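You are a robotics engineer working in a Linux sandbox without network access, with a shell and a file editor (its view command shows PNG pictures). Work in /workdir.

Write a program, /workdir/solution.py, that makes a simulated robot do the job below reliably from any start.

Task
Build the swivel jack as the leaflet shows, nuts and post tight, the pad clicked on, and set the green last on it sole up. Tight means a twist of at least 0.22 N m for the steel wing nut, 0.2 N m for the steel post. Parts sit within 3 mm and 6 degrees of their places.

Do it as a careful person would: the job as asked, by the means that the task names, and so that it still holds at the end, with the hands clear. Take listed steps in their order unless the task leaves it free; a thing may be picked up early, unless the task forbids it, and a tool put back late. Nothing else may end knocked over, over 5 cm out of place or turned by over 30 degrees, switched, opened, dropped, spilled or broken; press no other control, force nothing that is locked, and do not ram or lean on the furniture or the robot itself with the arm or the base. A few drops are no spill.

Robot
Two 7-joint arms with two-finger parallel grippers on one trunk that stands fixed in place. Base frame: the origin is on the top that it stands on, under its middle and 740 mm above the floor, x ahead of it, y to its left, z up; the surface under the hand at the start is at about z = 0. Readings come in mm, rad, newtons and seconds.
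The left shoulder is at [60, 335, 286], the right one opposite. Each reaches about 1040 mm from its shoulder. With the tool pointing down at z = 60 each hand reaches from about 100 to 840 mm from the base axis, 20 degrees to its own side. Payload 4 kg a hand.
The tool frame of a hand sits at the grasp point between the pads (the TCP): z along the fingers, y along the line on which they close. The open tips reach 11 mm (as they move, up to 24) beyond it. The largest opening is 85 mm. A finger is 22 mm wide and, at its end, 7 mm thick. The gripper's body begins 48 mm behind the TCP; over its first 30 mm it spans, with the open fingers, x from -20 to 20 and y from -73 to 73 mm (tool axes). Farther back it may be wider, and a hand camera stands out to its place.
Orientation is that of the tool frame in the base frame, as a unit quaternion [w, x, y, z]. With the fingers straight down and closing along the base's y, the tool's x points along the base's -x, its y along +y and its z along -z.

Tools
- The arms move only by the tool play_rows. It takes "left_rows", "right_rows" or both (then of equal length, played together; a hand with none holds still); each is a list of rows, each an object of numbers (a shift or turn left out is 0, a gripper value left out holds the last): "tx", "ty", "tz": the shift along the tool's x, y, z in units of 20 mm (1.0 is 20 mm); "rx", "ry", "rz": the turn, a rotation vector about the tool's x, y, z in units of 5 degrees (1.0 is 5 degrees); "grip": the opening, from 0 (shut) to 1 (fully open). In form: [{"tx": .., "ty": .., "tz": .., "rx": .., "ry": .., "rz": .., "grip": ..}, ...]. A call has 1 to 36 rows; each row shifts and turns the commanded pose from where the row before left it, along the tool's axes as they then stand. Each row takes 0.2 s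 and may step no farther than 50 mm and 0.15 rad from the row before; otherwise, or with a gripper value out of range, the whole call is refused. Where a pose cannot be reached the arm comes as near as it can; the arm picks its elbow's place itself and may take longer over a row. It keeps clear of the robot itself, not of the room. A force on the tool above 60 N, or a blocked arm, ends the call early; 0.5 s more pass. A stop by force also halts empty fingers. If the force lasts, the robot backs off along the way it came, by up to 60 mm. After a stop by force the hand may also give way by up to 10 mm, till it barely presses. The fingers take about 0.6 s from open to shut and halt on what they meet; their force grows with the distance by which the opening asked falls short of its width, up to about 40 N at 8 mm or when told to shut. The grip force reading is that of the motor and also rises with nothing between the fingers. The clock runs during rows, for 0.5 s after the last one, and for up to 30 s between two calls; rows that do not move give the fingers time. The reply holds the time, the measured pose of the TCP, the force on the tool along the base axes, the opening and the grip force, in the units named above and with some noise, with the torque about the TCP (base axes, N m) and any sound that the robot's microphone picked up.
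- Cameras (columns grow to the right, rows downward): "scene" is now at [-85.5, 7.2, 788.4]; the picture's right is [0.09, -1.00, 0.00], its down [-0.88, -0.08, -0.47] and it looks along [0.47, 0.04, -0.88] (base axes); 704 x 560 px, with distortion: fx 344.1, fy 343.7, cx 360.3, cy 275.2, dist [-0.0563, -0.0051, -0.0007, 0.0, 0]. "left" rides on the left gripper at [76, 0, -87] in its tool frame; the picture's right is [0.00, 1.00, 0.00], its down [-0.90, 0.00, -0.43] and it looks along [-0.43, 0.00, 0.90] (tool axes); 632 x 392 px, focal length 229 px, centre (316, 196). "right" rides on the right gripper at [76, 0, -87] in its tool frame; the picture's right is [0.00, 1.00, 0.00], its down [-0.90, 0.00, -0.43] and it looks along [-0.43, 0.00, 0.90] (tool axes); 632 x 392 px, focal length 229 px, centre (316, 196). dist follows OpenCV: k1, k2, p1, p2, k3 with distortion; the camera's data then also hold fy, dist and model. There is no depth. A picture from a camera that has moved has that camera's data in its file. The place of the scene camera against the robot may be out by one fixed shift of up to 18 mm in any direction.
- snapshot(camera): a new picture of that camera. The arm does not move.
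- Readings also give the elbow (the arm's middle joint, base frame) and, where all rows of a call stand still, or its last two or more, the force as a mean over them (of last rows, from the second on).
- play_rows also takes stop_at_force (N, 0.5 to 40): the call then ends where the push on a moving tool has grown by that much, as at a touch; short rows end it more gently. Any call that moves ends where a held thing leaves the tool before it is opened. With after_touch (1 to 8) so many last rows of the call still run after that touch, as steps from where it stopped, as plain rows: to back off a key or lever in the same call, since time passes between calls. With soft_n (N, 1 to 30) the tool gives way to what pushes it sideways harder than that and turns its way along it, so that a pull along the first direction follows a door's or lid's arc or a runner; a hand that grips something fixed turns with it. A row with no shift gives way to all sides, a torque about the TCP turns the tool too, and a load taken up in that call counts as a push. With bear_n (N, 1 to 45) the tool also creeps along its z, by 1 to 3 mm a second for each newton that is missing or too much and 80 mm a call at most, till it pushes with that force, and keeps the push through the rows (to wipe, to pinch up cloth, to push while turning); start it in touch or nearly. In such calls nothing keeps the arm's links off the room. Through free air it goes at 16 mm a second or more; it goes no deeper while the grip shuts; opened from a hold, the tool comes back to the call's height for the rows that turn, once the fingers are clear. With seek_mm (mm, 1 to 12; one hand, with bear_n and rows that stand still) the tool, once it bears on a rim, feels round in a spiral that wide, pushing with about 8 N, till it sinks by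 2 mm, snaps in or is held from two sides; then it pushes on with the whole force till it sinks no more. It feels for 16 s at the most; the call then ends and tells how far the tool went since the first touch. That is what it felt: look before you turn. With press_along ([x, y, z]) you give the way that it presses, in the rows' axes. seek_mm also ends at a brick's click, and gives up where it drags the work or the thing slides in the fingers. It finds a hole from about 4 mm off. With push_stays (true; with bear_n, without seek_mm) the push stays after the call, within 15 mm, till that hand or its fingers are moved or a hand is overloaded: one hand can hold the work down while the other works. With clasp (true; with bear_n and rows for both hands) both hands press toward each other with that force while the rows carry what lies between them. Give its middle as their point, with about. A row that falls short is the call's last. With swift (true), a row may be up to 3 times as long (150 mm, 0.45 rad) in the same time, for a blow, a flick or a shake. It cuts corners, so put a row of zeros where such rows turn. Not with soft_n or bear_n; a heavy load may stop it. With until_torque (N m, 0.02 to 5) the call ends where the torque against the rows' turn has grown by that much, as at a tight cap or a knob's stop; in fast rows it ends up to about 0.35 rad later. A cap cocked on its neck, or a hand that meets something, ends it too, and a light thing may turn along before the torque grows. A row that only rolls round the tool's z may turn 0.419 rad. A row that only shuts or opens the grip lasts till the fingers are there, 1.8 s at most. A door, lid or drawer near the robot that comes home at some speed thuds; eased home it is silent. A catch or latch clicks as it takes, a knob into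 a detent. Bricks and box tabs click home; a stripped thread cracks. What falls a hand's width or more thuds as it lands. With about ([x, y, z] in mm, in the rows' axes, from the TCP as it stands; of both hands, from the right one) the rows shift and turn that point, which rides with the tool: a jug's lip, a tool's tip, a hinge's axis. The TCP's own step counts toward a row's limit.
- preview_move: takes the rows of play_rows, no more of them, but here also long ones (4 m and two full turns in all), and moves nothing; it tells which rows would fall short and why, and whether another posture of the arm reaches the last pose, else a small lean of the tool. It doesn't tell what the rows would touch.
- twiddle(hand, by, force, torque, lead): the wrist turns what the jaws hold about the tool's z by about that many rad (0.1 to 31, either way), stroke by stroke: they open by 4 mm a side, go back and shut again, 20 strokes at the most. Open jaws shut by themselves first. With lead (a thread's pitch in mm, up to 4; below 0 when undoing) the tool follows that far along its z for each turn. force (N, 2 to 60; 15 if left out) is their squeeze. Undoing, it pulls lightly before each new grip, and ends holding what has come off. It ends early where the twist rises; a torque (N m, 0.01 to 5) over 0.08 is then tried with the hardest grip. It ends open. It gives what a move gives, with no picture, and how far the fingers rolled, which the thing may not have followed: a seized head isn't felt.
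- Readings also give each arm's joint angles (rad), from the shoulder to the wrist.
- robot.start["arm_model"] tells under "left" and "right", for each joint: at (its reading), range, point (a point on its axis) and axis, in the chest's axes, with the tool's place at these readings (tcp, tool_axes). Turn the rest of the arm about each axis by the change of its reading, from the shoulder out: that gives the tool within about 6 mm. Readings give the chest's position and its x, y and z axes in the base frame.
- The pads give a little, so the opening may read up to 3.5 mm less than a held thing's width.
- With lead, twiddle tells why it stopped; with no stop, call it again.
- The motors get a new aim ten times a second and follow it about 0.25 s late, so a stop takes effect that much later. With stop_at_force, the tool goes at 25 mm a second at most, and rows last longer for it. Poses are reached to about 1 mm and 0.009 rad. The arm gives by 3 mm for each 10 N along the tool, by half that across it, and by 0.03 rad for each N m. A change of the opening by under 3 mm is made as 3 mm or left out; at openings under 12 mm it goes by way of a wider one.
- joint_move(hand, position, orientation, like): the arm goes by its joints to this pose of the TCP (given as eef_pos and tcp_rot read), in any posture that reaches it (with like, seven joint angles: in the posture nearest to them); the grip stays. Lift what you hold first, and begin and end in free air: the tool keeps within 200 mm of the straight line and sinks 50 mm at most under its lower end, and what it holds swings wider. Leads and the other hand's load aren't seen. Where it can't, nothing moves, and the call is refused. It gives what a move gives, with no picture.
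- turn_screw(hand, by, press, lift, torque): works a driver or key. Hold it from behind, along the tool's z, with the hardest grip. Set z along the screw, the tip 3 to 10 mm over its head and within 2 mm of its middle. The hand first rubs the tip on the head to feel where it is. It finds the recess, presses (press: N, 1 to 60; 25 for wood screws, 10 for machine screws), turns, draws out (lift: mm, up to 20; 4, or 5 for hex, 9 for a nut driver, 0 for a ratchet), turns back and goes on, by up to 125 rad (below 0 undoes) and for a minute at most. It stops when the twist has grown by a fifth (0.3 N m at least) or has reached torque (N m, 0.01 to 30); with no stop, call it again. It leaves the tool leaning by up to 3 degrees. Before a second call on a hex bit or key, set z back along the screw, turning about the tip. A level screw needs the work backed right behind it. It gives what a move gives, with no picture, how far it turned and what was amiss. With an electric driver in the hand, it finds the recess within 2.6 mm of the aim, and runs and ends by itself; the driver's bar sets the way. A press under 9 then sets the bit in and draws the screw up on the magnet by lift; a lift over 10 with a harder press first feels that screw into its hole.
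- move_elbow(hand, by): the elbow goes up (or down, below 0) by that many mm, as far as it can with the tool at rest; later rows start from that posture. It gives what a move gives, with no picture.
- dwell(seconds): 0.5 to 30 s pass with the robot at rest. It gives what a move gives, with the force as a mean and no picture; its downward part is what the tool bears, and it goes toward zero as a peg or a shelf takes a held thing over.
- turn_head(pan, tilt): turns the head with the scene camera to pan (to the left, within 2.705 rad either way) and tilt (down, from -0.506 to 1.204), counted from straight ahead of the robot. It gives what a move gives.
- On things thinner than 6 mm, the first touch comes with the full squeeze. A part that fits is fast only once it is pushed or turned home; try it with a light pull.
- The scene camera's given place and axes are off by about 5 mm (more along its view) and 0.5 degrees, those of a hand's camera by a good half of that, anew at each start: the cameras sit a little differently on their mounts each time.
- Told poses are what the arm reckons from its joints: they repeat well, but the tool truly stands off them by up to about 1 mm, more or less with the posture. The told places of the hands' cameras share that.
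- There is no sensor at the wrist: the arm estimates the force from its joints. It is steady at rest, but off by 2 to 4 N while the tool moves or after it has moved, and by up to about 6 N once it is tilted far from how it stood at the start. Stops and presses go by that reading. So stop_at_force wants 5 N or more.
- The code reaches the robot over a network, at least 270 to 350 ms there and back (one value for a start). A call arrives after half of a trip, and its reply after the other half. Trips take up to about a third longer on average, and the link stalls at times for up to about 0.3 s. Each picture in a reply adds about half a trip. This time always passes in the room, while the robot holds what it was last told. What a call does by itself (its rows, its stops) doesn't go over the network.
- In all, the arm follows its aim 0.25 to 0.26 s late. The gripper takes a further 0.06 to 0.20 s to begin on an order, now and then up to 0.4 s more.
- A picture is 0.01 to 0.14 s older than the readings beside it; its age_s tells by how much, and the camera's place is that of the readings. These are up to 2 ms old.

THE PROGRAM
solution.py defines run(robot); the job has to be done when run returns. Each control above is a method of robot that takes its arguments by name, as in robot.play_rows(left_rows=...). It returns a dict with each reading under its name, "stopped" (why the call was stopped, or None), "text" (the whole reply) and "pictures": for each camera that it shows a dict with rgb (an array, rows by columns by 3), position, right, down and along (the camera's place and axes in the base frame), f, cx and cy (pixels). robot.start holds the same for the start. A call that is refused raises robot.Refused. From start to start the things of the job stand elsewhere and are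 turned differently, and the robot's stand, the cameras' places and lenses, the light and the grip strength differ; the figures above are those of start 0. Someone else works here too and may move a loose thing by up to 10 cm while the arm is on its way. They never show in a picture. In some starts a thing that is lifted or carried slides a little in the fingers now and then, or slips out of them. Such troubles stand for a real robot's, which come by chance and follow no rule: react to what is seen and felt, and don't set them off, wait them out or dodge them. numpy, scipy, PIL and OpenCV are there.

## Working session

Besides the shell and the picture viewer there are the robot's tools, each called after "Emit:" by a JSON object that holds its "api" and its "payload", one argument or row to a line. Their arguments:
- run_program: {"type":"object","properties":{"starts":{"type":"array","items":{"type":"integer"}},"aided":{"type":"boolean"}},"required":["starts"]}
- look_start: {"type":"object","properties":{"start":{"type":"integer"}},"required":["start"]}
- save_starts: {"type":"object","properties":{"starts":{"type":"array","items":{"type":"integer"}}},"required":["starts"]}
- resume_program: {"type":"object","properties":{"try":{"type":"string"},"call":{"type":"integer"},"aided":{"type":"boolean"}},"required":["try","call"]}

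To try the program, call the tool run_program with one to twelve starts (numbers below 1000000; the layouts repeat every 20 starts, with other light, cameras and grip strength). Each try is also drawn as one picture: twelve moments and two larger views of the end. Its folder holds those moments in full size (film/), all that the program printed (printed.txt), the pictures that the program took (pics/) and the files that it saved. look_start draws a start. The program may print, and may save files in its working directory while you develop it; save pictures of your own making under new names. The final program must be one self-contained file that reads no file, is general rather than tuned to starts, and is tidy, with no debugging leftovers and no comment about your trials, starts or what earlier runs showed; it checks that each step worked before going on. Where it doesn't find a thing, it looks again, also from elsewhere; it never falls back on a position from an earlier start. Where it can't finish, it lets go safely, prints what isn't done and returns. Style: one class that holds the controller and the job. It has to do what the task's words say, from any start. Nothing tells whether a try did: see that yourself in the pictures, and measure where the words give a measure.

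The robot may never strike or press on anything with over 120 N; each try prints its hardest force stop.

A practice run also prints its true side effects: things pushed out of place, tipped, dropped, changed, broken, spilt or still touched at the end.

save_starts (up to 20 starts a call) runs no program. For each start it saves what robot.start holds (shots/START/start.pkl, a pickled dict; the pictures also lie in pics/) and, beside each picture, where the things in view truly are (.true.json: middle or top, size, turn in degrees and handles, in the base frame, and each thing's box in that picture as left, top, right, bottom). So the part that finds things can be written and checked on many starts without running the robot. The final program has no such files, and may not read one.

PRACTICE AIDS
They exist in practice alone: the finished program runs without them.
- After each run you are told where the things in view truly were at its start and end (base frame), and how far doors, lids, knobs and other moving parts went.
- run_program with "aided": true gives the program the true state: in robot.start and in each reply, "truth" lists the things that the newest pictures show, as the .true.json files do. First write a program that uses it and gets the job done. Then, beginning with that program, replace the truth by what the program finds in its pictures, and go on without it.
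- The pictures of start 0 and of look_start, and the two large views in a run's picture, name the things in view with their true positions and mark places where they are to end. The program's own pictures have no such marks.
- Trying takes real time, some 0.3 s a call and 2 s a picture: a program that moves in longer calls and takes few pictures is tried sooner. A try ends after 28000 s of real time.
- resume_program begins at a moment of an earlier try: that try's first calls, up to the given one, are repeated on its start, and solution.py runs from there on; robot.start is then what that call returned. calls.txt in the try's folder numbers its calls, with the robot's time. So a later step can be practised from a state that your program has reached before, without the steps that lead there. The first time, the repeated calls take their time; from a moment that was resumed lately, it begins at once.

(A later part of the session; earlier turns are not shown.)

```bash
cd /workdir; cat src/g_class.py
```

```text
class JackBuilder:
    """The controller for both arms, and the job. A step that cannot be done raises RuntimeError."""

    def __init__(self, robot):
        self.robot, self.reading = robot, robot.start
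        self.mount = {camera: np.eye(4) for camera in (*HANDS, "scene")}
        self.wood = {}
        self.fixtures = [(TRUNK, np.eye(4))]
        self.bed, self.things = None, []
        self.held = dict.fromkeys(HANDS)
        self.aimed = {hand: self.tool(hand) for hand in HANDS}
        self.shunned, self.snapped = [], False

    # ------------------------------------------------------------ readings and moves

    def tool(self, hand):
        turn = Rotation.from_quat(np.roll(self.reading[hand + "_tcp_rot"], -1))
        return pose(self.reading[hand + "_eef_pos"], turn.as_matrix())

    def width(self, hand):
        return self.reading[hand + "_gripper_width"]

    def force(self, hand):
        return np.array(self.reading[hand + "_wrist_force"])

    def call(self, control, **arguments):
        """Runs a control of the robot; returns why it was stopped or refused, if it was."""
        try:
            self.reading = getattr(self.robot, control)(**arguments)
        except self.robot.Refused as refusal:
            return f"refused: {refusal}"
        if "hand" in arguments:
            self.aimed[arguments["hand"]] = self.tool(arguments["hand"])
        self.snapped |= "snap" in str(self.reading.get("heard"))
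        return self.reading["stopped"]

    def follow(self, hand, way, opening=None, **options):
        """Moves the tool through the poses and keeps track of the commanded one, on which rows build."""
        for first in range(0, len(way), 36):
            leg = [self.aimed[hand], *way[first:first + 36]]
            rows = rows_through(leg)
            if opening is not None:
                rows[0]["grip"] = float(np.clip(opening / FULLY_OPEN, 0, 1))
            stopped = self.call("play_rows", **{hand + "_rows": rows}, **options)
            stopped = stopped or "out of reach" in self.reading["text"] and "out of reach"
            now = self.tool(hand)
            if stopped and "on the row's line" in stopped:
                self.aimed[hand] = min((T for A, B in zip(leg, leg[1:]) for T in between(A, B, 0.2, 0.5)),
                                       key=lambda T: sum(gap(T, now)))
            elif "bear_n" in options and not stopped:
                drawn = now if "seek_mm" in options else leg[-1]
                self.aimed[hand] = shifted(drawn, ((now - drawn)[2, 3] - GIVE * self.force(hand)[2]) * UP)
            elif stopped or max(gap(leg[-1], now)) > 25:
                self.aimed[hand] = now
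            else:
                free = not options and max(gap(leg[0], leg[-1])) > 8
                self.aimed[hand] = part_way(leg[-1], now, 0.4 * free)
            if stopped:
                return stopped
        return None

    def glide(self, hand, goal, step=20.0, **options):
        return self.follow(hand, between(self.aimed[hand], goal, step), **options)

    def rise(self, hand, by, step=20.0):
        return self.glide(hand, shifted(self.aimed[hand], by * UP), step)

    def set_opening(self, hand, width):
        self.follow(hand, [self.aimed[hand]], width)

    def obstacles(self, *but):
        return self.fixtures + [(thing.shape, thing.T) for thing in self.things
                                if thing.hand is None and not any(thing is other for other in but)]

    def room(self, hand, T, enough):
        """The clearance of the hand, with what it holds, if it stood at T."""
        others, thing, other = self.obstacles(), self.held[hand], partner(hand)
        others.append((hand_shape(self.width(other)), self.tool(other)))
        if self.held[other]:
            others.append((self.held[other].shape, self.tool(other) @ self.held[other].in_hand))
        least = clearance(hand_shape(self.width(hand)), T, others, enough)
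        return min(least, clearance(thing.shape, T @ thing.in_hand, others, enough)) if thing else least

    def routes(self, hand, goal):
        """Clear ways to the goal, the lowest first."""
        start, heavy = self.aimed[hand], self.held[hand] and self.held[hand].shape.radius > 100
        at_ends = min(self.room(hand, T, 30) for T in (start, goal))
        at_ends = min(at_ends - 1, 0.7 * at_ends)
        heights = 0, *max(start[2, 3], goal[2, 3]) + np.array([0, 35, 70, 120, 180, 250])
        for erect, height, detour in product((True, False), heights, (0, 130)):
            way = course(hand, start, goal, height, detour, (25.0, 5.0) if heavy else (45.0, 8.0), erect)
            if all(strain_at(hand, T) < np.inf and self.room(hand, T, 21) >= min(20, at_ends + min(
                    np.linalg.norm((T - end)[:2, 3]) for end in (start, goal)) / 8) for T in way[1:]):
                yield way

    def in_reach(self, hand, way):
        """Whether the arm, from its present posture, follows the whole way."""
        stride = -(-len(way) // 36)
        rows = rows_through([*way[:-1:stride], way[-1]])
        try:
            return "every row is in reach" in self.robot.preview_move(**{hand + "_rows": rows})["text"]
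        except self.robot.Refused:
            return False

    def go(self, hand, goal, then=(), opening=None):
        for way in islice(self.routes(hand, goal), 3):
            if self.in_reach(hand, [*way, goal, *then]):
                return not self.follow(hand, way[1:] or way, opening) and max(gap(self.tool(hand), goal)) < 5
        return False

    def travel(self, hand, goal, then=(), opening=None):
        """Goes through free air to the goal, in a posture that also reaches the poses `then`."""
        self.untwist(hand, 2.3)
        self.raise_elbow(hand)
        return (self.go(hand, goal, then, opening) or self.unroll(hand) and self.go(hand, goal, then, opening)
                or self.untwist(hand, 1.4) and self.go(hand, goal, then, opening))

    def unroll(self, hand):
        """Turns a wrist that is near the end of its roll back toward the middle."""
        roll = self.reading[hand + "_joint angles"][6] * (1 if hand == "left" else -1)
        way = rolled(self.aimed[hand], -75 * np.sign(roll), 15)
        return abs(roll) > 2.2 and all(self.room(hand, T, 11) > 10 for T in way) and not self.follow(hand, way)

    def raise_elbow(self, hand, beyond=80):
        """Lifts an elbow that has swung far to the side."""
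        way = unit(wrist_of(self.tool(hand)) - SHOULDERS[hand])
        elbow = self.reading[hand + "_elbow"] - SHOULDERS[hand]
        out = elbow - elbow @ way * way
        sunk = np.linalg.norm(out) * np.hypot(*way[:2]) - out[2]
        if sunk > beyond:
            self.call("move_elbow", hand=hand, by=float(sunk))

    def untwist(self, hand, beyond):
        """Brings an arm whose shoulder or wrist is wound up beyond that angle back into its plain posture.

        The joints are moved where the upper arm is nearly upright and the wrist nearly straight.
        """
        joints = self.reading[hand + "_joint angles"]
        if max(abs(joints[0]), abs(joints[2]), abs(joints[4]) + 0.7 * (joints[5] < 0)) < beyond:
            return False
        T = parked(hand, 550, 330, -42)
        joints, strain = postures(hand, T)
        return any(self.go(hand, S) for S in (T, *(parked(hand, aside=aside) for aside in (48, 20, -5)))) and not self.call(
            "joint_move", hand=hand, position=T[:3, 3].tolist(), like=joints[strain.argmin()].tolist(),
            orientation=np.roll(Rotation.from_matrix(T[:3, :3]).as_quat(), 1).tolist())

    def park(self, hand):
        if gap(self.tool(hand), parked(hand))[0] > 30 and self.travel(hand, parked(hand)):
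            if self.untwist(hand, 1.8):
                self.go(hand, parked(hand))
            self.raise_elbow(hand, 10)

    def make_way(self, hand):
        self.park(partner(hand))

    # ------------------------------------------------------------ looking

    def view_of(self, camera, picture):
        rgb, centre = np.ascontiguousarray(picture["rgb"]), np.array([picture["cx"], picture["cy"]]) - 0.5
        axes = np.column_stack([picture["right"], picture["down"], picture["along"]])
        told = pose(picture["position"], Rotation.from_matrix(axes).as_matrix())
        if "dist" in picture:
            lens = np.array([[picture["f"], 0, centre[0]], [0, picture["f"], centre[1]], [0, 0, 1]])
            rgb = cv2.undistort(rgb, lens, np.array(picture["dist"], float))
        view = Record(told=told, T=told @ self.mount[camera], f=picture["f"], centre=centre, chroma=chroma(rgb),
                      tones=cv2.GaussianBlur(np.sqrt(rgb.astype(np.float32) / 255), (0, 0), 0.6))
        fingers = np.zeros(rgb.shape[:2], np.uint8)
        if camera in HANDS:
            paint(fingers, hand_shape(self.width(camera)).in_view, self.tool(camera), view, value=1)
        view.free = cv2.dilate(fingers, np.ones((5, 5), np.uint8)) == 0
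        if camera not in self.wood:
            self.wood[camera] = wood_tint(view)
        view.colours = colours_of(view.chroma - self.wood[camera])
        return view

    def look(self, camera):
        return self.view_of(camera, self.robot.snapshot(camera=camera)["pictures"][camera])

    def look_at(self, hand, point, yaws=None, distance=270.0, leans=(-20, 0, -35, 15)):
        """A view of the point from one of these sides, or None if the hand gets to none."""
        now = yaw_between(pointing_down(0), self.tool(hand))
        options = []
        for (i, yaw), (k, lean) in product(enumerate(yaws or now + np.array([0, 30, -30, 60, -60, 100, -100, 180])),
                                           enumerate(leans)):
            T = viewing(point, yaw, lean, distance)
            options.append((strain_at(hand, T) + 0.3 * i + 0.3 * k + 9 * (abs(winding(hand, T)) > 155), T))
        options = [T for cost, T in sorted(options, key=lambda option: option[0])
                   if cost < np.inf and self.room(hand, T, 25) >= 25]
        for T in options[:3]:
            if self.travel(hand, T, opening=None if self.held[hand] else FULLY_OPEN):
                return self.look(hand)
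        return None

    def pinpoint(self, hand, shape, T, view, others):
        """The shape's pose near T in this view, and the camera's own share in it.

        That share turns with the hand, so a second view after a quarter turn tells it from the true place.
        """
        start, first, slack = self.aimed[hand], self.tool(hand), (2, 2, 0.01, 0.01, 0.01, 0.01)
        T = fit(shape, T, [view], slack, (4, 3, 2, 2), others())
        sides = [twisted(start, 0, turn * UP, T[:3, 3]) for turn in (90, -90)]
        if not any(self.go(hand, side) for side in sorted(sides, key=lambda side: abs(winding(hand, side)))):
            return T, np.zeros(3)
        second = fit(shape, T, [self.look(hand)], slack, (4, 3, 2, 2), others())
        turn = spin(yaw_between(first, self.tool(hand)))[:2, :2]
        share = np.r_[np.linalg.solve(np.eye(2) - turn, (T - second)[:2, 3]), 0]
        self.go(hand, start)
        return T, share * (np.linalg.norm(share) < 3.5)

    def floor_under(self, points, margin=0.0, sunk=False):
        """The height of the bench, the board or whatever else bears at each point."""
        level = np.zeros(len(points))
        plates = [(thing.shape, thing.T) for thing in self.things if thing.built and thing.name in PLATES]
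        for shape, T in plates + self.fixtures[1:3 if sunk else 4]:
            piece = shape.solids[0]
            local = apply(inverse(T), points) * (1, 1, 0) + piece.corners.mean(0) * UP
            level = np.maximum(level, (distance_to(piece, local) < margin) * (T[2, 3] + piece.corners[:, 2].max()))
        return level

    def settled(self, shape, T):
        """T lowered or raised until the shape rests on what is under it."""
        points = apply(T, shape.skin)
        in_holder = shape is KINDS["brass pin"] and tilt_of(T) < 10
        return shifted(T, (self.floor_under(points, -1.0, in_holder) - points[:, 2]).max() * UP)

    def likeness(self, shape, T, views, others):
        """How well colour and edges in the views speak for the shape at T, from 0 to 1."""
        colour = [colour_match(shape, T, view, evidence_of(view, shape.colour, others), 1)[0] for view in views]
        return np.mean(colour) * edge_support(shape, T, views, others) if views else 0.0

    def showing(self, shape, T, views, others, count=3):
        """The nearest of the views that show most of the shape."""
        points = apply(T, shape.skin[::7])
        scored = [(np.linalg.norm(view.T[:3, 3] - T[:3, 3]) / share ** 2, view) for view in views
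                  for share in [unhidden(view, points, others).mean()] if share > 0.45]
        return [view for _, view in sorted(scored, key=lambda pair: pair[0])[:count]]

    def measure(self, shape, T, views, others, thorough=False):
        """The likeness and the pose of a loose part near T: flat on its floor, or else leaning."""
        flat, others = T, in_the_way(shape, T, views, others)
        for reaches in ((6, 4), (3, 2, 2)):
            flat = self.settled(shape, self.levelled(shape, flat))
            flat = fit(shape, flat, views, (9, 9, 0.1, 0.1, 0.1, 20), reaches, others)
        found = [(1.1 * self.likeness(shape, flat, views, others), flat)]
        if len(views) > 1:
            starts = [T]
            if thorough:
                starts += [self.settled(shape, twisted(flat, 0, spin(way)[:3, 0] * lean * 25 / max(25, shape.radius / 2),
                                                       apply(flat, shape.middle)))
                           for way in range(0, 360, 90) for lean in (28, 58)]
            for start in starts:
                leaning = fit(shape, start, views, (9, 9, 6, 20, 20, 20), (7, 5, 4, 3, 2, 2), others)
                resting = self.settled(shape, leaning)
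                if gap(resting, leaning)[0] < 3.5 and gap(self.levelled(shape, leaning), leaning)[1] > 4:
                    found.append((self.likeness(shape, leaning, views, others), resting))
        return max(found, key=lambda pair: pair[0])

    @staticmethod
    def levelled(shape, T):
        """T tipped into the nearest way in which the shape rests on a flat floor."""
        ups = [T[:3, :3] @ pose(turn=rest)[2, :3] for rest in shape.rests]
        if not shape.period:
            across = unit(UP - T[2, 2] * T[:3, 2])
            ups = [pose(turn=rest)[2, 2] * T[:3, 2] + abs(pose(turn=rest)[2, 0]) * across for rest in shape.rests]
        elif shape.period == 180:
            ups += [T[:3, :3] @ (pose(turn=rest)[2, :3] * (-1, -1, 1)) for rest in shape.rests]
        return twisted(T, 0, tip_over(max(ups, key=lambda up: up[2]), UP), apply(T, shape.middle))

    def guesses(self, shape, view, evidence, pixel):
        """The likeliest resting poses of the shape over a patch of its colour."""
        found = []
        for rest in shape.rests:
            span = shape.period if rest == UPRIGHT else 180 if shape.reversible else 360
            for yaw in range(0, max(span, 1), 20 if shape.radius < 40 else 10):
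                T = spin(yaw) @ pose(turn=rest)
                for _ in range(2):
                    centre = apply(T, shape.body)
                    T = self.settled(shape, shifted(T, on_level(view, pixel, centre[2]) - centre))
                centre = apply(T, shape.body)
                at, depth = project(view, centre)
                score, shift = colour_match(shape, T, view, evidence, int(min(shape.radius, 30) * view.f / depth))
                found.append((score, shifted(T, on_level(view, at + shift, centre[2]) - centre)))
        return [T for score, T in sorted(found, key=lambda pair: -pair[0])[:2] if score > 0.3]

    def candidates(self, names, views, others):
        """Likely poses of parts of one colour, best first, as (likeness in one view, name, pose)."""
        patches, tried, found = [], [], []
        for view in views:
            evidence = evidence_of(view, KINDS[names[0]].colour, others)
            for pixel, area in blobs(view, evidence):
                at = on_level(view, pixel, 20)
                if 50 < area < 30000 and (np.abs(at[:2] - (300, 110)) < (360, 640)).all():
                    patches.append((np.linalg.norm(at - view.T[:3, 3]) / area ** 0.25, at, area, pixel, view, evidence))
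        for _, at, area, pixel, view, evidence in sorted(patches, key=lambda patch: patch[0]):
            if sum(np.linalg.norm(at - earlier) < 25 for earlier in tried) < 2:
                tried.append(at)
                for name in dict.fromkeys(names):
                    shape = KINDS[name]
                    for T in self.guesses(shape, view, evidence, pixel) if 0.1 < area / shape.radius ** 2 < 7 else ():
                        T = fit(shape, T, [view], (9, 9, 0.1, 0.1, 0.1, 20), (5, 3, 2))
                        score = colour_match(shape, T, view, evidence, 1)[0] * edge_support(shape, T, [view], others)
                        found.append((score, name, T))
        return sorted(found, key=lambda entry: -entry[0])

    def spot(self, names, views):
        """Adds the named parts to the known things wherever the views show them."""
        for colour in (GREEN, TEAL, RED, GOLD, GREY):
            wanted, others, patches = [name for name in names if KINDS[name].colour == colour], self.obstacles(), []
            for score, name, T in self.candidates(wanted, views, others) if wanted else ():
                shape, at = KINDS[name], apply(T, KINDS[name].middle)
                rivals = [patch for patch in patches if np.linalg.norm(patch.at - at) < 20 + shape.radius / 3]
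                seen = self.showing(shape, T, views, others) if score > shape.least / 3 else []
                if seen and len(rivals) < 3 and not any(patch.score > max(0.4, 1.5 * score) for patch in rivals):
                    score, T = self.measure(shape, T, seen, others)
                    patches.append(Record(name=name, shape=shape, T=T, at=at, views=seen, score=score))
            for patch in sorted(patches, key=lambda patch: -patch.score):
                taken = any(distance_to(piece, apply(inverse(thing.T), patch.at)) < 5 for thing in self.things
                            if thing.hand is None and not thing.built for piece in thing.shape.solids)
                if patch.name in wanted and patch.score > patch.shape.least / 3 and not taken:
                    if patch.score < 0.35:
                        patch.score, patch.T = self.measure(patch.shape, patch.T, patch.views, others, True)
                    if patch.score > patch.shape.least:
                        wanted.remove(patch.name)
                        self.things = [thing for thing in self.things if thing.name != patch.name or thing.score]
                        self.things.append(Record(**vars(patch), hand=None, built=False))

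    def missing(self):
        known = [thing.name for thing in self.things if thing.score]
        return [name for name in KINDS for _ in range(1 + (name in PAIRS) - known.count(name))]

    def find_bed(self, view):
        """The bed's pose from the patch of its size and colour, or None."""
        evidence, found = evidence_of(view, GREY, ()), [(0.12, None)]
        for pixel, area in blobs(view, evidence):
            if 15000 < area < 70000:
                turns = [shifted(spin(yaw), on_level(view, pixel, BED_LEVEL + 10) - 10 * UP) for yaw in range(0, 180, 10)]
                T = max(turns, key=lambda T: colour_match(BED, T, view, evidence)[0])
                for end in (0, 180):
                    T = fit(BED, T @ spin(end), [view], (30, 30, 0.1, 0.1, 0.1, 10), (12, 8, 5, 3, 2))
                    label = project(view, apply(T, [(x, -58, 10) for x in range(50, 112, 4)]))[0]
                    shine = cv2.remap(view.tones, *label.T[:, None].astype(np.float32), cv2.INTER_LINEAR).mean()
                    found.append((self.likeness(BED, T, [view], ()) + 0.2 * (shine - 0.7), T))
        return max(found, key=lambda pair: pair[0])[1]

    def set_out(self, T):
        """Lays out the bed and what stands around it."""
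        self.bed = Record(name="bed", shape=BED, T=T, score=1.0, hand=None, built=True)
        self.things = [self.bed]
        board = shifted(T, (BOARD_TOP - BED_LEVEL) * UP)
        self.fixtures = [(TRUNK, np.eye(4))] + [(shape, board) for shape in (BOARD, RACK, HOLDER, LEAFLET, FLANNEL)]
```

```bash
cd /workdir; cat src/k_build.py src/z_run.py src/d_find.py src/b_kit.py
```

```text
    def meeting_place(self):
        """In the air between the arms, with the last on its side and its sole toward the right hand."""
        seats = [pose((450, y, 300), (-90, 0, 0)) @ spin(yaw) @ pose((45, 0, -55)) for y in (90, 20, 160) for yaw in (0, 180)]
        return self.place(lambda: seats, keyed=360, drop=50, slant=180)

    def hand_over(self, plan, place):
        """Passes the last to the other hand, which takes it by the sole. Returns the seat for that grip, or None."""
        giver, taker, thing = plan.hand, partner(plan.hand), self.held[plan.hand]
        if not self.travel(giver, plan.seat @ inverse(thing.in_hand)) or not self.holding(giver):
            return None
        views = [self.look(giver)]
        T = fit(thing.shape, self.tool(giver) @ thing.in_hand, views, (3, 3, 3, 3, 3, 3), (8, 6, 4, 3, 2))
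        options = []
        for yaw in (0, 180):
            grip = pose((-28, 0, 14), (0, 0, yaw))
            landing = self.landing(taker, thing, place, grip, WAIST, T @ grip)
            if landing:
                options.append((landing[0] + strain_at(taker, T @ grip) + overwound(taker, T @ grip), grip, landing[1]))
        if not options:
            return None
        _, grip, seat = min(options, key=lambda option: option[0])
        if not self.travel(taker, T @ grip @ pose((0, 0, -80)), [T @ grip], FULLY_OPEN):
            return None
        T = fit(thing.shape, T, [*views, self.look(taker)], (3, 3, 3, 3, 3, 3), (8, 6, 4, 3, 2))
        self.glide(taker, T @ grip, 5, stop_at_force=10)
        self.set_opening(taker, 0)
        if abs(self.width(taker) - WAIST) > 8:
            self.set_opening(taker, FULLY_OPEN)
            self.glide(taker, self.aimed[taker] @ pose((0, 0, -80)))
            return None
        self.held[giver] = None
        self.note_held(taker, thing, inverse(self.tool(taker)) @ T, self.look(taker))
        self.set_opening(giver, FULLY_OPEN)
        self.glide(giver, self.aimed[giver] @ pose((0, 0, -70)))
        T = fit(thing.shape, T, [self.look(giver)], (3, 3, 0.7, 1.5, 1.5, 1.5), (8, 6, 4, 3, 2), axes=T[:3, :3])
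        self.note_held(taker, thing, inverse(self.tool(taker)) @ T, self.look(taker))
        self.park(giver)
        return seat

    def sight_last(self, hand, place, goal):
        """The last hides the jack from its own hand's camera, so the other hand looks at both from two sides."""
        last, pin, views = self.held[hand], place.on, []
        for yaws in ([45, 55, 65], [95, 85, 105]):
            view = self.look_at(partner(hand), apply(pin.T, (0, 0, 70)), yaws, 240, (-70, -55))
            if view and self.refit_bed(view):
                self.refit(view, pin)
                view.pin = pin.T
                views.append(view)
            elif view:
                self.find_bed_again(partner(hand))
        self.make_way(hand)
        for view in views:
            view.T = shifted(view.T, (pin.T - view.pin)[:3, 3])
        shape, tool, sole = last.shape, self.tool(hand), self.look(hand)
        others = [*self.obstacles(), (hand_shape(WAIST).in_view, tool)]
        poses = [fit(shape, tool @ pose(turn=(0, pivot, 0)) @ last.in_hand, [*views, sole], (5, 1, 5, 1, 8, 1),
                     (10, 7, 5, 4, 3, 2, 2), others, tool[:3, :3]) for pivot in (0, 6, -6, 12, -12, 20, -20)]
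        T = max(poses, key=lambda T: edge_support(shape, T, views, others))
        T = fit(shape, T, views, (2, 2, 0.3, 0.01, 0.01, 0.01), (3, 2, 2), others)
        seen = edge_support(shape, T, views, others) > 0.2
        if seen:
            last.in_hand = inverse(tool) @ T
        return seen

    def ease_on(self, hand, place, goal):
        """Lowers the last onto its pin without feeling for it, since a push would swing it round in the fingers."""
        self.lower(hand, goal, place.entry, -0.7, 8)
        return self.height_over(hand, goal) < 11 and self.holding(hand)

    def rests_on_jack(self, last, hand, T):
        """Looks whether the last has stayed as it was set. It is not touched again once it has been let go."""
        view = self.look_at(hand, apply(T, last.shape.middle), distance=300) or self.look(hand)
        last.T = fit(last.shape, T, [view], (3, 3, 1.5, 1.5, 1.5, 3), (8, 6, 4, 3, 2))
        if max(gap(last.T, T)) > 6 or self.likeness(last.shape, last.T, [view], ()) < last.shape.least:
            raise RuntimeError("the last was not seen to sit on the jack")
        last.built, last.on_bed = True, inverse(self.bed.T) @ last.T
        return True

    def set_last(self, place):
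        near = None
        for _ in range(3):
            thing, plan = self.fetch("last", self.meeting_place(), near)
            seat = self.hand_over(plan, place)
            if seat is not None and self.deliver(partner(plan.hand), seat, place):
                return thing
            near = apply(thing.T, thing.shape.middle)
        raise RuntimeError("the last could not be set on the jack")

    def build(self):
        """The leaflet's steps, in its order."""
        self.survey()
        bed, screwed = self.bed, dict(slant=1, sweep=180, drop=7.5, fine=True, fix=self.screw_on)
        self.fit_part("index block", self.place_on(bed, INDEX, 0, 10, 12, keyed=180))
        foot = self.fit_part("spindle foot", self.place_on(bed, SPINDLE, 0, 10, 24, keyed=180))
        studs = [self.thread_tip(bed, SPINDLE, y, STUD_TOP) for y in (-STUD, STUD)]
        for stud in studs:
            self.fit_part("washer", self.place_on(stud, 0, 0, 20, 13, drop=10.7, fine=True, fix=self.start_in))
        for stud in studs:
            self.fit_part("wing nut", self.place_on(stud, 0, 0, 24, 9, **screwed))
        self.fit_part("bearing ring", self.place_on(foot, 0, 0, 28, 39))
        arm = self.fit_part("swivel arm", self.place_on(foot, 0, 0, 36, 31, keyed=360))
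        self.fit_part("collar", self.place_on(foot, 0, 0, 50, 17))
        self.fit_part("index pin", self.place_on(arm, INDEX - SPINDLE, 0, 20, 30, drop=20, fix=self.start_in,
                                                 finish=self.lock_arm))
        post = self.fit_part("post", self.place_on(self.thread_tip(foot, 0, 0, SPINDLE_TOP), 0, 0, 58, 8, **screwed))
        pin = self.fit_part("brass pin", self.place_on(post, 0, 0, 72, 14, fine=True))
        for name, z in (("sleeve", 50), ("spacer", 108), ("spacer", 118), ("saddle", 128)):
            saddle = self.fit_part(name, self.place_on(arm, ROD - SPINDLE, 0, z, 138 - z))
        self.fit_part("pad", self.place_on(saddle, 0, 0, 144, 6, fine=True, finish=self.click_on))
        sole_up = pose((-LAST_HOLE, 0, LAST_HEIGHT), (180, 0, 0))
        self.set_last(self.place_on(pin, 0, 0, 86, 28, sole_up, keyed=360, tries=10, sight=self.sight_last,
                                    fix=self.ease_on, finish=self.rests_on_jack))

    def work(self):
        """Does the job as far as it can, says what is left of it, and clears the hands."""
        try:
            self.build()
            print("The jack is built and the last sits on it." + " The pad was pressed but not heard to snap." * (not self.snapped))
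        except Exception as trouble:
            built = [thing.name for thing in self.things if thing.built]
            left = [name for name in KINDS if built.count(name) < 1 + (name in PAIRS)]
            print(f"Stopped because {trouble}. Not fitted: {', '.join(left)}.")
        for hand in HANDS:
            self.put_down(hand)
            self.park(hand)


def run(robot):
    JackBuilder(robot).work()
# ---------------------------------------------------------------- finding things by colour

def chroma(rgb):
    tones = np.log(cv2.GaussianBlur(rgb.astype(np.float32), (0, 0), 0.7) + 6)
    return tones[..., ::2] - tones[..., 1:2]


def wood_tint(view):
    """The colour cast of the bench top, which fills most of a view from above."""
    rows, columns = np.nonzero(view.free[::4, ::4])
    spots = on_level(view, 4 * np.c_[columns, rows], 0)
    bench = (np.abs(spots[:, :2] - (300, 100)) < (220, 500)).all(1)
    tints = view.chroma[::4, ::4][rows[bench], columns[bench]]
    warmth = tints[:, 0] - tints[:, 1]
    return np.median(tints[warmth > np.percentile(warmth, 40)], axis=0)


def colours_of(tints):
    """The colour of each pixel, from its tint against the wood's."""
    red, blue = np.moveaxis(tints, -1, 0)
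    return np.select([(red < -0.4) & (red + blue < -0.6), red < -0.27, (blue < -0.27) & (red < 0.3),
                      (red > 0.25) & (blue > -0.1 - red / 5), blue - 0.6 * red > 0.21],
                     [GREEN, TEAL, GOLD, RED, GREY], WOOD).astype(np.uint8)


def fill(canvas, pixels, value):
    outline = cv2.convexHull((np.clip(pixels, -2e4, 2e4) * 16).astype(np.int32))
    cv2.fillConvexPoly(canvas, outline, value, shift=4)


def paint(canvas, shape, T, view, corner=(0, 0), value=None):
    """Draws the shape's pieces from the back to the front, each in its colour or all in one value."""
    pieces = [(apply(T, piece.corners), piece.colour) for piece in shape.solids]
    for points, colour in sorted(pieces, key=lambda piece: -piece[0].mean(0) @ view.T[:3, 2]):
        depth = (points - view.T[:3, 3]) @ view.T[:3, 2] - 30
        ahead = depth > 0
        share = depth[ahead, None] / (depth[ahead, None] - depth[~ahead])
        cut = points[ahead, None] + share[..., None] * (points[~ahead] - points[ahead, None])
        if ahead.any():
            pixels = project(view, np.vstack([points[ahead], cut.reshape(-1, 3)]))[0]
            fill(canvas, pixels - corner, colour if value is None else value)


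def colour_match(shape, T, view, evidence, reach=0):
    """How well the shape's outline fits the evidence of its colour, and the best shift in pixels."""
    corners = apply(T, shape.corners)
    pixels = project(view, corners)[0]
    corner, size = np.floor(pixels.min(0)) - 5, np.ceil(np.ptp(pixels, axis=0)).astype(int) + 11
    if size.max() > 700:
        return 0.0, np.zeros(2)
    drawn = np.zeros(size[::-1], np.uint8)
    paint(drawn, shape, T, view, corner)
    inside, covered = (drawn == shape.colour).astype(np.float32), (drawn > 0).astype(np.uint8)
    if shape.colour == GREY:  # steel mirrors the wood except where it faces up
        top = np.full(size[::-1], 0.15, np.float32)
        fill(top, pixels[corners[:, 2] > corners[:, 2].max() - 9 * np.sin(np.radians(tilt_of(T))) - 1] - corner, 1)
        inside *= top
    for x, y, radius, low, high in shape.holes:
        z = high if T[2, 2] > 0 else low
        if z is not None:
            fill(inside, project(view, apply(T, turned((radius, z), x=x, y=y, sides=12)))[0] - corner, 0)
    around = cv2.dilate(covered, np.ones((7, 7), np.uint8)) > covered
    stencil = (inside / max(inside.sum(), 1) - around / max(around.sum(), 1)).astype(np.float32)
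    window = cv2.warpAffine(evidence, np.c_[np.eye(2), reach - corner], tuple(size + 2 * reach),
                            flags=cv2.INTER_NEAREST, borderValue=0.3)
    _, best, _, at = cv2.minMaxLoc(cv2.matchTemplate(window, stencil, cv2.TM_CCORR))
    return max(best, 0.0), np.array(at, float) - reach


def evidence_of(view, colour, others):
    """1 where the view shows the colour, 0 where not, and a little where other things are in the way."""
    covered = (~view.free).astype(np.uint8)
    for shape, T in others:
        if shape.solids[0].colour != WOOD:
            paint(covered, shape, T, view, value=1)
    covered = cv2.dilate(covered, np.ones((3, 3), np.uint8)) > 0
    return np.where(covered, 0.3, view.colours == colour).astype(np.float32)


def blobs(view, evidence):
    """Patches of the colour, as their pixel and their area in mm2 on the bench."""
    mask = cv2.morphologyEx((evidence > 0.5).astype(np.uint8), cv2.MORPH_OPEN, np.ones((2, 2), np.uint8))
    _, _, stats, centres = cv2.connectedComponentsWithStats(cv2.dilate(mask, np.ones((3, 3), np.uint8)))
    depth = project(view, on_level(view, centres[1:], 20))[1]
    return zip(centres[1:], stats[1:, cv2.CC_STAT_AREA] * (depth / view.f) ** 2)


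# ---------------------------------------------------------------- the kit

WOOD, GREY, TEAL, GREEN, GOLD, RED = range(6)
UPRIGHT, LYING, UPSIDE_DOWN = (0, 0, 0), (0, 90, 0), (0, 180, 0)
SPINDLE, STUD, INDEX, ROD = -70, 53, 18, 70
BOARD_TOP, BED_LEVEL, STUD_TOP, SPINDLE_TOP = 12, 14, 33.2, 57
LEAD, TIGHT = 1.3, 0.28


def across(low, high, width, x=0, yaw=None, depth=None, slant=57):
    """A hold on an upright line of a part: from any side, or with the jaws closing along y turned by yaw."""
    return Record(frame=pose((x, 0, (low + high) / 2), (0, 0, yaw or 0)), length=high - low, width=width,
                  step=15 if yaw is None else 180, depth=depth or min(15, (high - low) / 2 + 6), slant=slant)


def end_to_end(radius, height):
    """A hold on both ends of a round part that lies with its x downward."""
    frame = pose((0, 0, height / 2), (0, -90, 0)) @ spin(90)
    return Record(frame=frame, length=1.4 * radius, width=height, step=180, depth=radius + 3, slant=57)


def kind(shape, holds=(), rests=(UPRIGHT,), period=0, reversible=False, least=0.16):
    """A sort of part, with the ways in which it can be held and in which it rests on a flat floor.

    The part looks the same again after `period` degrees about its z; 0 means that it is round.
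    A reversible part is the same either way up. `least` is the likeness at which it counts as seen.
    """
    shape.holds, shape.rests, shape.period, shape.reversible = holds, rests, period, reversible
    shape.colour, shape.least = shape.solids[0].colour, least
    coloured = np.vstack([piece.corners for piece in shape.solids if piece.colour == shape.colour])
    shape.body = (coloured.min(0) + coloured.max(0)) / 2
    return shape


def tube(colour, outer, inner, height):
    shape = model([(colour, turned((outer, 0), (outer, height)))], [(0, 0, inner, 0, height)])
    long = height > 2 * outer
    return kind(shape, [across(0, height, 2 * outer)] + long * [end_to_end(outer, height)],
                (UPRIGHT,) + long * (LYING,), reversible=True)


def last_shape():
    """The last on its sole with the toe along x: level slices of the heel, upright ones of the forefoot."""
    def rounded_end(z, end, length, wide):
        a = np.radians(np.arange(-90, 91, 15))
        return np.c_[end + length * (1 - np.cos(a)), wide * np.sin(a), np.full(len(a), z)]

    def neck(z):
        return [rounded_end(z, -100, 32, 21.2), rounded_end(z, -7.3, -42, 21.2)]

    def forefoot(x, middle, wide, low, high):
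        side = (0.94, 0), (1, 0.25), (0.96, 0.55), (0.83, 0.8), (0.59, 0.97)
        return [(x, middle + sign * wide * y, low + (high - low) * z) for y, z in side for sign in (-1, 1)]

    heel = [rounded_end(*row) for row in ((0, -107.2, 31, 28.1), (9, -110.7, 32, 29.8), (24, -112, 31, 28.7),
                                          (42, -109.8, 33.5, 27), (65, -104.6, 36.5, 24.7), (65, 7.3, -42, 24.2))]
    front = [forefoot(*row) for row in (
        (-45, 0, 28.9, 0, 58), (-20, 0, 30.3, 0, 71), (0, 0, 33.7, 0, 58), (14, 0, 36.5, 0, 51), (30, 0, 39.1, 0, 45),
        (48, 0.6, 39.7, 0, 41.5), (64, 1.2, 38.5, 0.8, 36), (80, 2, 34, 2, 32.3), (95, 3, 25.8, 4.5, 29.8),
        (105, 3.6, 15.9, 6.8, 27.7), (111, 4, 4.2, 8.4, 23))]
    pieces = heel + neck(87) + front[:1], neck(84) + neck(LAST_HEIGHT), front[:3], front[2:5], front[4:]
    return model([(GREEN, np.vstack(piece)) for piece in pieces], [(LAST_HOLE, 0, 5.4, None, LAST_HEIGHT)], step=3)


LAST_HOLE, LAST_HEIGHT, WAIST = -64.7, 109, 66
WING = [(7, 2.4), (11.3, 2.4), (18, 10.4), (19, 17.5), (16.4, 20.7), (11.5, 20.5), (7, 11.7)]
ON_HUB, ON_BOTH_WINGS, ON_ONE_WING = (90, 0, 0), (121, 0, 0), ((89.1, -14.9, 14.9), (89.1, 14.9, -14.9))
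BED = kind(model(
    [(GREY, slab(250, 140, 10, 2))]
    + [(GREY, turned((4, 10), (4, STUD_TOP - 2), (3, STUD_TOP), x=SPINDLE, y=y)) for y in (-STUD, STUD)]
    + [(GREY, turned((3, 10), (3, 19.5), (1.7, 21.5), x=INDEX, y=y)) for y in (-38, 38)],
    marks=[([(45, -64.6), (115.6, -64.6), (115.6, -50.1), (45, -50.1)], 10)], step=3), period=360)
THREAD_TIP = model([(GREY, turned((4, -7), (4, -2), (3, 0)))], marks=[(disc(3)[::2], 0)], step=1)
KINDS = {
    "last": kind(last_shape(), [across(86, 109, 45.5, -48, 0)], period=360, least=0.08),
    "swivel arm": kind(model(
        [(TEAL, prism([disc(20), disc(15, 140)], 0, 14)), (GREY, turned((5, 14), (5, 100), (3.5, 102), x=140))],
        [(0, 0, 8.4, 0, 14), (88, 0, 4.2, 0, 14)]), [across(0, 14, 35.5, 64, 0)], period=360),
    "spindle foot": kind(model(
        [(TEAL, prism([disc(15, 0, -STUD), box((-26, 26), (-11, 11), (0,))[:, :2], disc(15, 0, STUD)], 0, 10)),
         (TEAL, turned((20, 10), (20, 18))), (GREY, turned((8, 18), (8, 46.5), (6.5, 48))),
         (GREY, turned((4, 48), (4, SPINDLE_TOP - 2), (3, SPINDLE_TOP)))],
        [(0, y, 4.5, 0, 10) for y in (-STUD, STUD)]), [across(0, 10, 52, 0, 90)], period=180),
    "saddle": kind(model(
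        [(TEAL, turned((12.5, 0), (12.5, 12))), (TEAL, turned((18, 12), (18, 16))),
         (TEAL, turned((5.75, 16), (5.75, 22)))], [(0, 0, 5.5, 0, None)]), [across(11, 17, 36, depth=12)]),
    "pad": kind(model([(RED, turned((18, 0), (18, 12)))], [(0, 0, 5.5, 0, None)]), [across(0, 12, 36)]),
    "index pin": kind(model(
        [(RED, turned((6.75, 38), (9, 44), (9, 50), (7, 52))), (RED, turned((8, 30), (8, 33), (6.75, 38))),
         (GREY, turned((3, 0), (4, 1.5), (4, 30)))]),
        [across(42, 52, 18), end_to_end(6, 52)], (LYING, UPRIGHT), least=0.1),
    "bearing ring": tube(GOLD, 20, 8.4, 8),
    "spacer": tube(GOLD, 12.5, 5.5, 10),
    "brass pin": kind(model([(GOLD, turned((4.2, 0), (5, 1), (5, 41), (4.2, 42)))]),
                      [across(22, 42, 10), end_to_end(5, 42)], (UPRIGHT, LYING), reversible=True),
    "index block": kind(model(
        [(GREY, slab(24, 100, 26, 3))],
        [(0, y, 3.2 if abs(y) > 20 else 4.25, 0, 26) for y in (-38, -19, 0, 19, 38)]),
        [across(2, 26, 24, 0, 90)], period=180, reversible=True),
    "collar": tube(GREY, 16, 8.5, 8),
    "sleeve": tube(GREY, 11, 5.5, 58),
    "post": kind(model([(GREY, turned((12.7, 0), (12.7, 28)))], [(0, 0, 5.25, None, 28), (0, 0, 3.8, 0, None)]),
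                 [across(6, 28, 25.4), end_to_end(12.7, 28)], (UPRIGHT, LYING)),
    "wing nut": kind(model(
        [(GREY, turned((8.2, 0), (8.2, 9.8)))]
        + [(GREY, [(sign * x, y, z) for x, z in WING for y in (-1.8, 1.8)]) for sign in (-1, 1)],
        [(0, 0, 4.1, 0, 9.8)], step=1.5),
        [across(14, 21, 38, 0, 90, depth=12, slant=35)], (*ON_ONE_WING, ON_HUB, ON_BOTH_WINGS, UPRIGHT),
        period=180, least=0.2),
    "washer": tube(GREY, 11, 4.3, 4),
}
PAIRS, PLATES = ("spacer", "wing nut", "washer"), ("bed", "spindle foot", "index block", "swivel arm")

# What surrounds the bed, from the board's top under its middle. Parts can rest on the first three.
BOARD = model([(WOOD, box((-419, 419), (-82.5, 226), (-12, 0)))], step=50)
RACK = model([(WOOD, box((-380, -364), (-46, 45), (0, 8)))], step=50)
HOLDER = model([(WOOD, box((168, 268), (169, 205), (0, 18)))], step=50)
LEAFLET = model([(GREY, [(x, y, z) for x in (-225, 225) for y, z in ((234, -12), (379, 240), (420, 240), (420, -12))]),
                 (GREY, box((-900, 900), (420, 500), (-12, 900)))], step=500)
FLANNEL = model([(RED, box((434, 700), (-100, 110), (-12, 28)))], step=500)
TRUNK = model([(GREY, turned((58, 0), (58, 136), sides=12)), (GREY, box((-66, 85), (-32, 43), (64, 136))),
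               (GREY, turned((53, 136), (53, 800), sides=12))]
              + [(GREY, turned((52, 0), (52, 340), x=60, y=y, sides=12)) for y in (-335, 335)], step=500)
```

```bash
cd /workdir; cat src/a_geo.py src/c_vis.py; sed -n 268,312p src/i_put.py
```

```text
"""Builds the swivel jack of the leaflet and sets the green last on it, sole up.

Every part has a small solid model. The hand cameras find the parts by colour and measure them by
fitting the models' edges; grips are chosen by checking reach and clearance at both ends of a carry.
Lengths are in mm, angles in degrees, and poses are 4x4 matrices in the robot's base frame.
"""
import os
from functools import lru_cache
from itertools import chain, islice, product
from types import SimpleNamespace as Record

os.environ.setdefault("OPENBLAS_NUM_THREADS", "1")

import cv2
import numpy as np
from scipy.spatial import ConvexHull
from scipy.spatial.transform import Rotation

UP = np.array([0.0, 0.0, 1.0])
HANDS = ("left", "right")


# ---------------------------------------------------------------- poses

def unit(v):
    return v / np.maximum(np.linalg.norm(v, axis=-1, keepdims=True), 1e-9)


def pose(at=(0, 0, 0), turn=(0, 0, 0)):
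    """A pose from a place and a rotation vector or a rotation matrix."""
    out = np.eye(4)
    out[:3, 3] = at
    out[:3, :3] = turn if np.ndim(turn) == 2 else cv2.Rodrigues(np.radians(np.array(turn, float)))[0]
    return out


def spin(angle):
    return pose(turn=(0, 0, angle))


def inverse(T):
    return pose(-T[:3, :3].T @ T[:3, 3], T[:3, :3].T)


def apply(T, points):
    return np.asarray(points, float) @ T[:3, :3].T + T[:3, 3]


def shifted(T, by):
    return pose(T[:3, 3] + by, T[:3, :3])


def twisted(T, shift, turn, centre):
    """T turned about a point and then shifted."""
    return pose(centre + shift, turn) @ shifted(T, -centre)


def turn_between(A, B):
    """The rotation vector, in A's axes, that leads from A to B."""
    return np.degrees(Rotation.from_matrix(A[:3, :3].T @ B[:3, :3]).as_rotvec())


def gap(A, B):
    return np.linalg.norm(A[:3, 3] - B[:3, 3]), np.linalg.norm(turn_between(A, B))


def tip_over(a, b):
    """The shortest rotation vector that takes direction a to direction b."""
    axis = np.cross(a, b)
    return unit(axis) * np.degrees(np.arctan2(np.linalg.norm(axis), np.dot(a, b)))


def tilt_of(T):
    return np.degrees(np.arccos(np.clip(T[2, 2], -1, 1)))


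def slant_of(T):
    """How far the tool is from pointing straight down."""
    return 180 - tilt_of(T)


def heading(v):
    return np.degrees(np.arctan2(v[1], v[0]))


def pointing_down(yaw, lean=0.0):
    """The tool upright, then leaned about the line on which the fingers close."""
    return spin(yaw) @ pose(turn=(0, 180 - lean, 0))


# ---------------------------------------------------------------- solid models

def disc(r, x=0.0, y=0.0, sides=24):
    a = np.arange(sides) * 2 * np.pi / sides
    r = r / np.cos(np.pi / sides) ** 0.7
    return np.c_[x + r * np.cos(a), y + r * np.sin(a)]


def prism(outlines, low, high):
    outline = np.vstack(outlines)
    return np.vstack([np.c_[outline, np.full(len(outline), z)] for z in (low, high)])


def turned(*profile, x=0.0, y=0.0, sides=24):
    return np.vstack([np.c_[disc(r, x, y, sides), np.full(sides, z)] for r, z in profile])


def box(xs, ys, zs):
    return np.array(list(product(xs, ys, zs)), float)


def slab(length, width, height, radius):
    """A block on z = 0 with all its edges rounded."""
    quarter = np.radians([0, 30, 60, 90])
    bulge = radius * np.array([(np.cos(a) * np.cos(b), np.sin(a) * np.cos(b), np.sin(b)) for a in quarter for b in quarter])
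    core = np.array([length, width, height]) / 2 - radius
    return np.vstack([(core + bulge) * signs for signs in product((-1, 1), repeat=3)]) + height / 2 * UP


def solid(colour, points):
    hull = ConvexHull(points)
    return Record(colour=colour, hull=hull, corners=hull.points[hull.vertices],
                  planes=np.unique(hull.equations.round(4), axis=0))


def distance_to(piece, points):
    """How far the points lie outside a convex piece at the least; below zero inside it."""
    return (points @ piece.planes[:, :3].T + piece.planes[:, 3]).max(-1)


def edge_samples(a, b, first, second, sharp, step):
    count = max(1, round(np.linalg.norm(b - a) / step))
    return [[*(a + (b - a) * (t + 0.5) / count), *(b - a) / count, *first, *second, sharp] for t in range(count)]


def model(pieces, holes=(), marks=(), step=2.0):
    """A shape of convex pieces (colour, points), holes (x, y, radius, low, high) and printed outlines."""
    solids, rows = [solid(*piece) for piece in pieces], []
    for piece in solids:
        hull, mine = piece.hull, []
        for i, around in enumerate(hull.neighbors):
            for k, j in enumerate(around):
                first, second = hull.equations[[i, j], :3]
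                if i < j and first @ second < 0.9999:
                    ends = hull.points[np.delete(hull.simplices[i], k)]
                    mine += edge_samples(*ends, first, second, first @ second < 0.6, step)
        mine = np.array(mine)
        for other in solids:
            if other is not piece:
                mine = mine[distance_to(other, mine[:, :3]) > 0.05]
        rows += list(mine)
    lines = [(disc(r, x, y, 16), z, side) for x, y, r, low, high in holes
             for z, side in ((low, -UP), (high, UP)) if z is not None]
    for outline, z, side in lines + [(outline, z, UP) for outline, z in marks]:
        outline = np.c_[outline, np.full(len(outline), z)]
        for a, b in zip(outline, np.roll(outline, 1, 0)):
            rows += edge_samples(a, b, side, side, True, step)
    rows, corners = np.array(rows, float), np.vstack([piece.corners for piece in solids])
    middle = (corners.min(0) + corners.max(0)) / 2
    return Record(solids=solids, holes=holes, points=rows[:, :3], tangents=rows[:, 3:6], first=rows[:, 6:9],
                  second=rows[:, 9:12], sharp=rows[:, 12] > 0, corners=corners, middle=middle,
                  radius=np.linalg.norm(corners - middle, axis=1).max(), skin=np.vstack([corners, rows[:, :3]]))


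def clearance(shape, T, others, enough=10.0):
    """The least gap between a shape and the bench or the other (shape, pose) pairs, up to `enough`."""
    points, back = apply(T, shape.skin), inverse(T)
    low, high = points.min(0), points.max(0)
    least = min(enough, low[2])
    for other, place in others:
        corners = apply(place, other.corners)
        start, end = corners.min(0) - enough, corners.max(0) + enough
        if (start < high).all() and (end > low).all():
            close = apply(inverse(place), points[((points > start) & (points < end)).all(1)])
            corners = apply(back, corners[((corners > low - enough) & (corners < high + enough)).all(1)])
            for pieces, inside in ((other.solids, close), (shape.solids, corners)):
                if len(inside):
                    least = min(least, *(distance_to(piece, inside).min() for piece in pieces))
    return least


# ---------------------------------------------------------------- measuring in pictures

def project(view, points):
    local = (points - view.T[:3, 3]) @ view.T[:3, :3]
    depth = np.maximum(local[..., 2:], 1.0)
    return local[..., :2] / depth * view.f + view.centre, depth[..., 0]


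def on_level(view, pixels, z):
    """Where the pixels' rays meet a level plane."""
    pixels = np.asarray(pixels, float)
    rays = np.concatenate([(pixels - view.centre) / view.f, np.ones_like(pixels[..., :1])], -1) @ view.T[:3, :3].T
    return view.T[:3, 3] + rays * (z - view.T[2, 3]) / np.minimum(rays[..., 2:], -1e-3)


def in_picture(view, points):
    pixel, depth = project(view, points)
    height, width = view.free.shape
    inside = (depth > 20) & (pixel > 3).all(-1) & (pixel < (width - 4, height - 4)).all(-1)
    pixel = np.where(inside[..., None], pixel, 0).round().astype(int)
    return inside & view.free[pixel[..., 1], pixel[..., 0]]


def hidden_by(shape, eye, points):
    hidden = np.zeros(len(points), bool)
    for piece in shape.solids:
        near = points @ piece.planes[:, :3].T + piece.planes[:, 3] + 0.15
        fall = near - (piece.planes[:, :3] @ eye + piece.planes[:, 3] + 0.15)
        t = near / np.where(np.abs(fall) < 1e-9, 1e-9, fall)
        hidden |= np.where(fall > 0, t, 0.0).max(1) < np.where(fall > 0, 1.0, t).min(1)
    return hidden


def unhidden(view, points, others):
    """Which of the points the camera sees past the fingers and the other (shape, pose) pairs."""
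    seen, eye = in_picture(view, points), view.T[:3, 3]
    low, high = np.minimum(points.min(0), eye), np.maximum(points.max(0), eye)
    for shape, T in others:
        corners = apply(T, shape.corners)
        if (corners.min(0) < high).all() and (corners.max(0) > low).all() and seen.any():
            back = inverse(T)
            seen[seen] = ~hidden_by(shape, apply(back, eye), apply(back, points[seen]))
    return seen


def visible_edges(shape, T, view, others=()):
    toward = apply(inverse(T), view.T[:3, 3]) - shape.points
    a, b = (toward * shape.first).sum(1) > 0, (toward * shape.second).sum(1) > 0
    index = np.flatnonzero((a != b) | (shape.sharp & a))
    return index[unhidden(view, apply(T, shape.points[index]), [(shape, T), *others])]


def in_the_way(shape, T, views, others):
    """Those of the others that hide some of the shape in one of the views."""
    points = apply(T, shape.skin[::5])
    ends = np.vstack([points, *(view.T[:3, 3] for view in views)])
    low, high = ends.min(0), ends.max(0)
    return [(other, place) for other, place in others for corners in [apply(place, other.corners)]
            if (corners.min(0) < high).all() and (corners.max(0) > low + 0.5).all() for back in [inverse(place)]
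            if any(hidden_by(other, apply(back, view.T[:3, 3]), apply(back, points)).any() for view in views)]


def match_edges(shape, T, view, index, reach):
    """For each edge sample, the nearest step in the picture across that edge."""
    points = apply(T, shape.points[index])
    pixel, depth = project(view, points)
    along = project(view, points + shape.tangents[index] @ T[:3, :3].T)[0] - pixel
    normal = unit(along)[:, ::-1] * (1, -1)
    offsets = np.arange(-reach - 1, reach + 1.01, 0.5)
    at = (pixel[:, None] + offsets[:, None] * normal[:, None]).astype(np.float32)
    profile = cv2.remap(view.tones, at[..., 0], at[..., 1], cv2.INTER_LINEAR, borderMode=cv2.BORDER_REPLICATE)
    slope = np.linalg.norm(profile[:, 2:] - profile[:, :-2], axis=2)
    left, mid, right = slope[:, :-2], slope[:, 1:-1], slope[:, 2:]
    strength = mid / (mid + 0.03) * ((mid >= left) & (mid >= right))
    best = np.arange(len(index)), (strength * np.exp(-0.5 * (offsets[2:-2] / (0.6 * reach)) ** 2)).argmax(1)
    left, mid, right = left[best], mid[best], right[best]
    miss = offsets[2:-2][best[1]] + 0.25 * np.clip((right - left) / np.maximum(2 * mid - left - right, 1e-6), -1, 1)
    sight = (pixel - view.centre) / view.f
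    pull = np.c_[normal, -(normal * sight).sum(1)] * (view.f / depth)[:, None] @ view.T[:3, :3].T
    return Record(points=points, pull=pull, miss=miss, strength=strength[best] ** 2,
                  length=np.minimum(np.linalg.norm(along, axis=1), 4.0))


def slopes(match, centre):
    """How the matched edges move in the picture with a shift and with a turn about the centre."""
    return np.c_[match.pull, np.radians(np.cross(match.points - centre, match.pull))]


def robust_step(J, matches, reach, prior, moved):
    miss = np.concatenate([m.miss for m in matches])
    trust = np.concatenate([m.strength * m.length for m in matches]) * 0.3
    step = np.zeros(len(moved))
    for _ in range(4):
        weighted = J.T * (trust / (1 + ((miss - J @ step) / (0.25 * reach)) ** 2))
        step = np.linalg.solve(weighted @ J + prior, weighted @ miss - prior @ moved)
    return step


def fit(shape, T, views, slack, reaches=(6, 4, 3, 2, 2), others=(), axes=np.eye(3)):
    """The pose near T whose edges match the views; slack bounds its shifts and turns along the axes."""
    frame = np.kron(np.eye(2), axes)
    prior, moved = frame @ np.diag(1 / np.square(slack)) @ frame.T, np.zeros(6)
    others = in_the_way(shape, T, views, others)
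    for reach in reaches:
        centre = apply(T, shape.middle)
        matches = [match_edges(shape, T, view, index, reach) for view in views
                   for index in [visible_edges(shape, T, view, others)] if len(index)]
        if not matches:
            break
        step = robust_step(np.vstack([slopes(m, centre) for m in matches]), matches, reach, prior, moved)
        moved += step
        T = twisted(T, step[:3], step[3:], centre)
    return T


def edge_support(shape, T, views, others=()):
    """The share of the shape's visible edges that the views show, from 0 to 1."""
    got = total = 0.0
    for view in views:
        index = visible_edges(shape, T, view, others)
        if len(index):
            m = match_edges(shape, T, view, index, 2)
            got += (m.length * m.strength * np.exp(-0.5 * (m.miss / 0.7) ** 2)).sum()
            total += m.length.sum()
    return got / (total + 5)


def calibrate(shape, T, views):
    """How the camera truly sits on its mount, and the pose of a level thing seen in all the views."""
    mount, moved = np.eye(4), np.zeros(12)
    prior = np.diag(1 / np.square([4, 4, 4, 0.4, 0.4, 0.4, 30, 30, 0.02, 0.01, 0.01, 10]))
    for reach in (14, 12, 10, 10, 8, 8, 6, 6, 4, 4, 3, 3, 2, 2, 2):
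        blocks, matches = [], []
        for view in views:
            view.T = view.told @ mount
            index = visible_edges(shape, T, view)
            if len(index) > 20:
                matches.append(match_edges(shape, T, view, index, reach))
                own = -slopes(matches[-1], view.T[:3, 3]) @ np.kron(np.eye(2), view.T[:3, :3])
                blocks.append(np.c_[own, slopes(matches[-1], T[:3, 3])])
        step = robust_step(np.vstack(blocks), matches, reach, prior, moved)
        moved += step
        mount, T = mount @ pose(step[:3], step[3:6]), twisted(T, step[6:9], step[9:], T[:3, 3])
    for view in views:
        view.T = view.told @ mount
    return Record(mount=mount, T=T, support=edge_support(shape, T, views))


            self.let_go(hand, 50)
        return False

    def tighten(self, hand, thread, left):
        """Runs the thing down its thread in half turns, slowly at the end, until it withstands the twist."""
        for _ in range(24):
            left = left if left > 10 else self.regrip(hand, thread)
            if not left or not self.gripping(hand):
                break
            close = thread.depth < 3
            left = self.wind(hand, thread, left, 5 if close else 23, until_torque=0.4 if close else 0.7)
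            if self.gripping(hand) and (left > 10 or self.reading["stopped"]):
                left, thread.depth = left - 4 + self.wind(hand, thread, 4, 2), 0
                if self.twist(hand) > TIGHT:
                    return True
                self.set_opening(hand, 0)
            if not self.gripping(hand):
                break
        self.let_go(hand, 50)
        return False

    def click_on(self, pad, hand, T):
        """Presses the pad onto its peg with the shut fingertips, harder and harder until it is heard to snap."""
        top = pose(apply(T, (0, 0, 12 + finger_tip(0))), upright(self.aimed[hand])[:3, :3])
        if not self.snapped:
            self.set_opening(hand, 0)
            self.lower(hand, top, 6, -3, 7)
            for force in (15, 28, 45):
                if not self.snapped:
                    self.press(hand, force)
            if not self.snapped:
                self.rise(hand, -2.5, 1)
            self.follow(hand, between(self.aimed[hand], shifted(top, 50 * UP), 15))
            self.set_opening(hand, 50)
        return self.seated(pad, hand, T)

    def lock_arm(self, pin, hand, T):
        """Takes the index pin from above and swings the arm with it, until it sinks into the block's middle hole."""
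        arm = next(thing for thing in self.things if thing.name == "swivel arm")
        home = pose((SPINDLE, 0, 36))
        grips = [(hand, pose((INDEX - SPINDLE, 0, 42 + finger_tip(18))) @ pointing_down(yaw)) for hand in HANDS for yaw in (0, 180)]
        grips.sort(key=lambda pair: strain_at(pair[0], arm.T @ pair[1]) + overwound(pair[0], arm.T @ pair[1])
                   + 0.5 * (pair[0] != hand))
        pin.T = T
        for hand, grip in grips:
```

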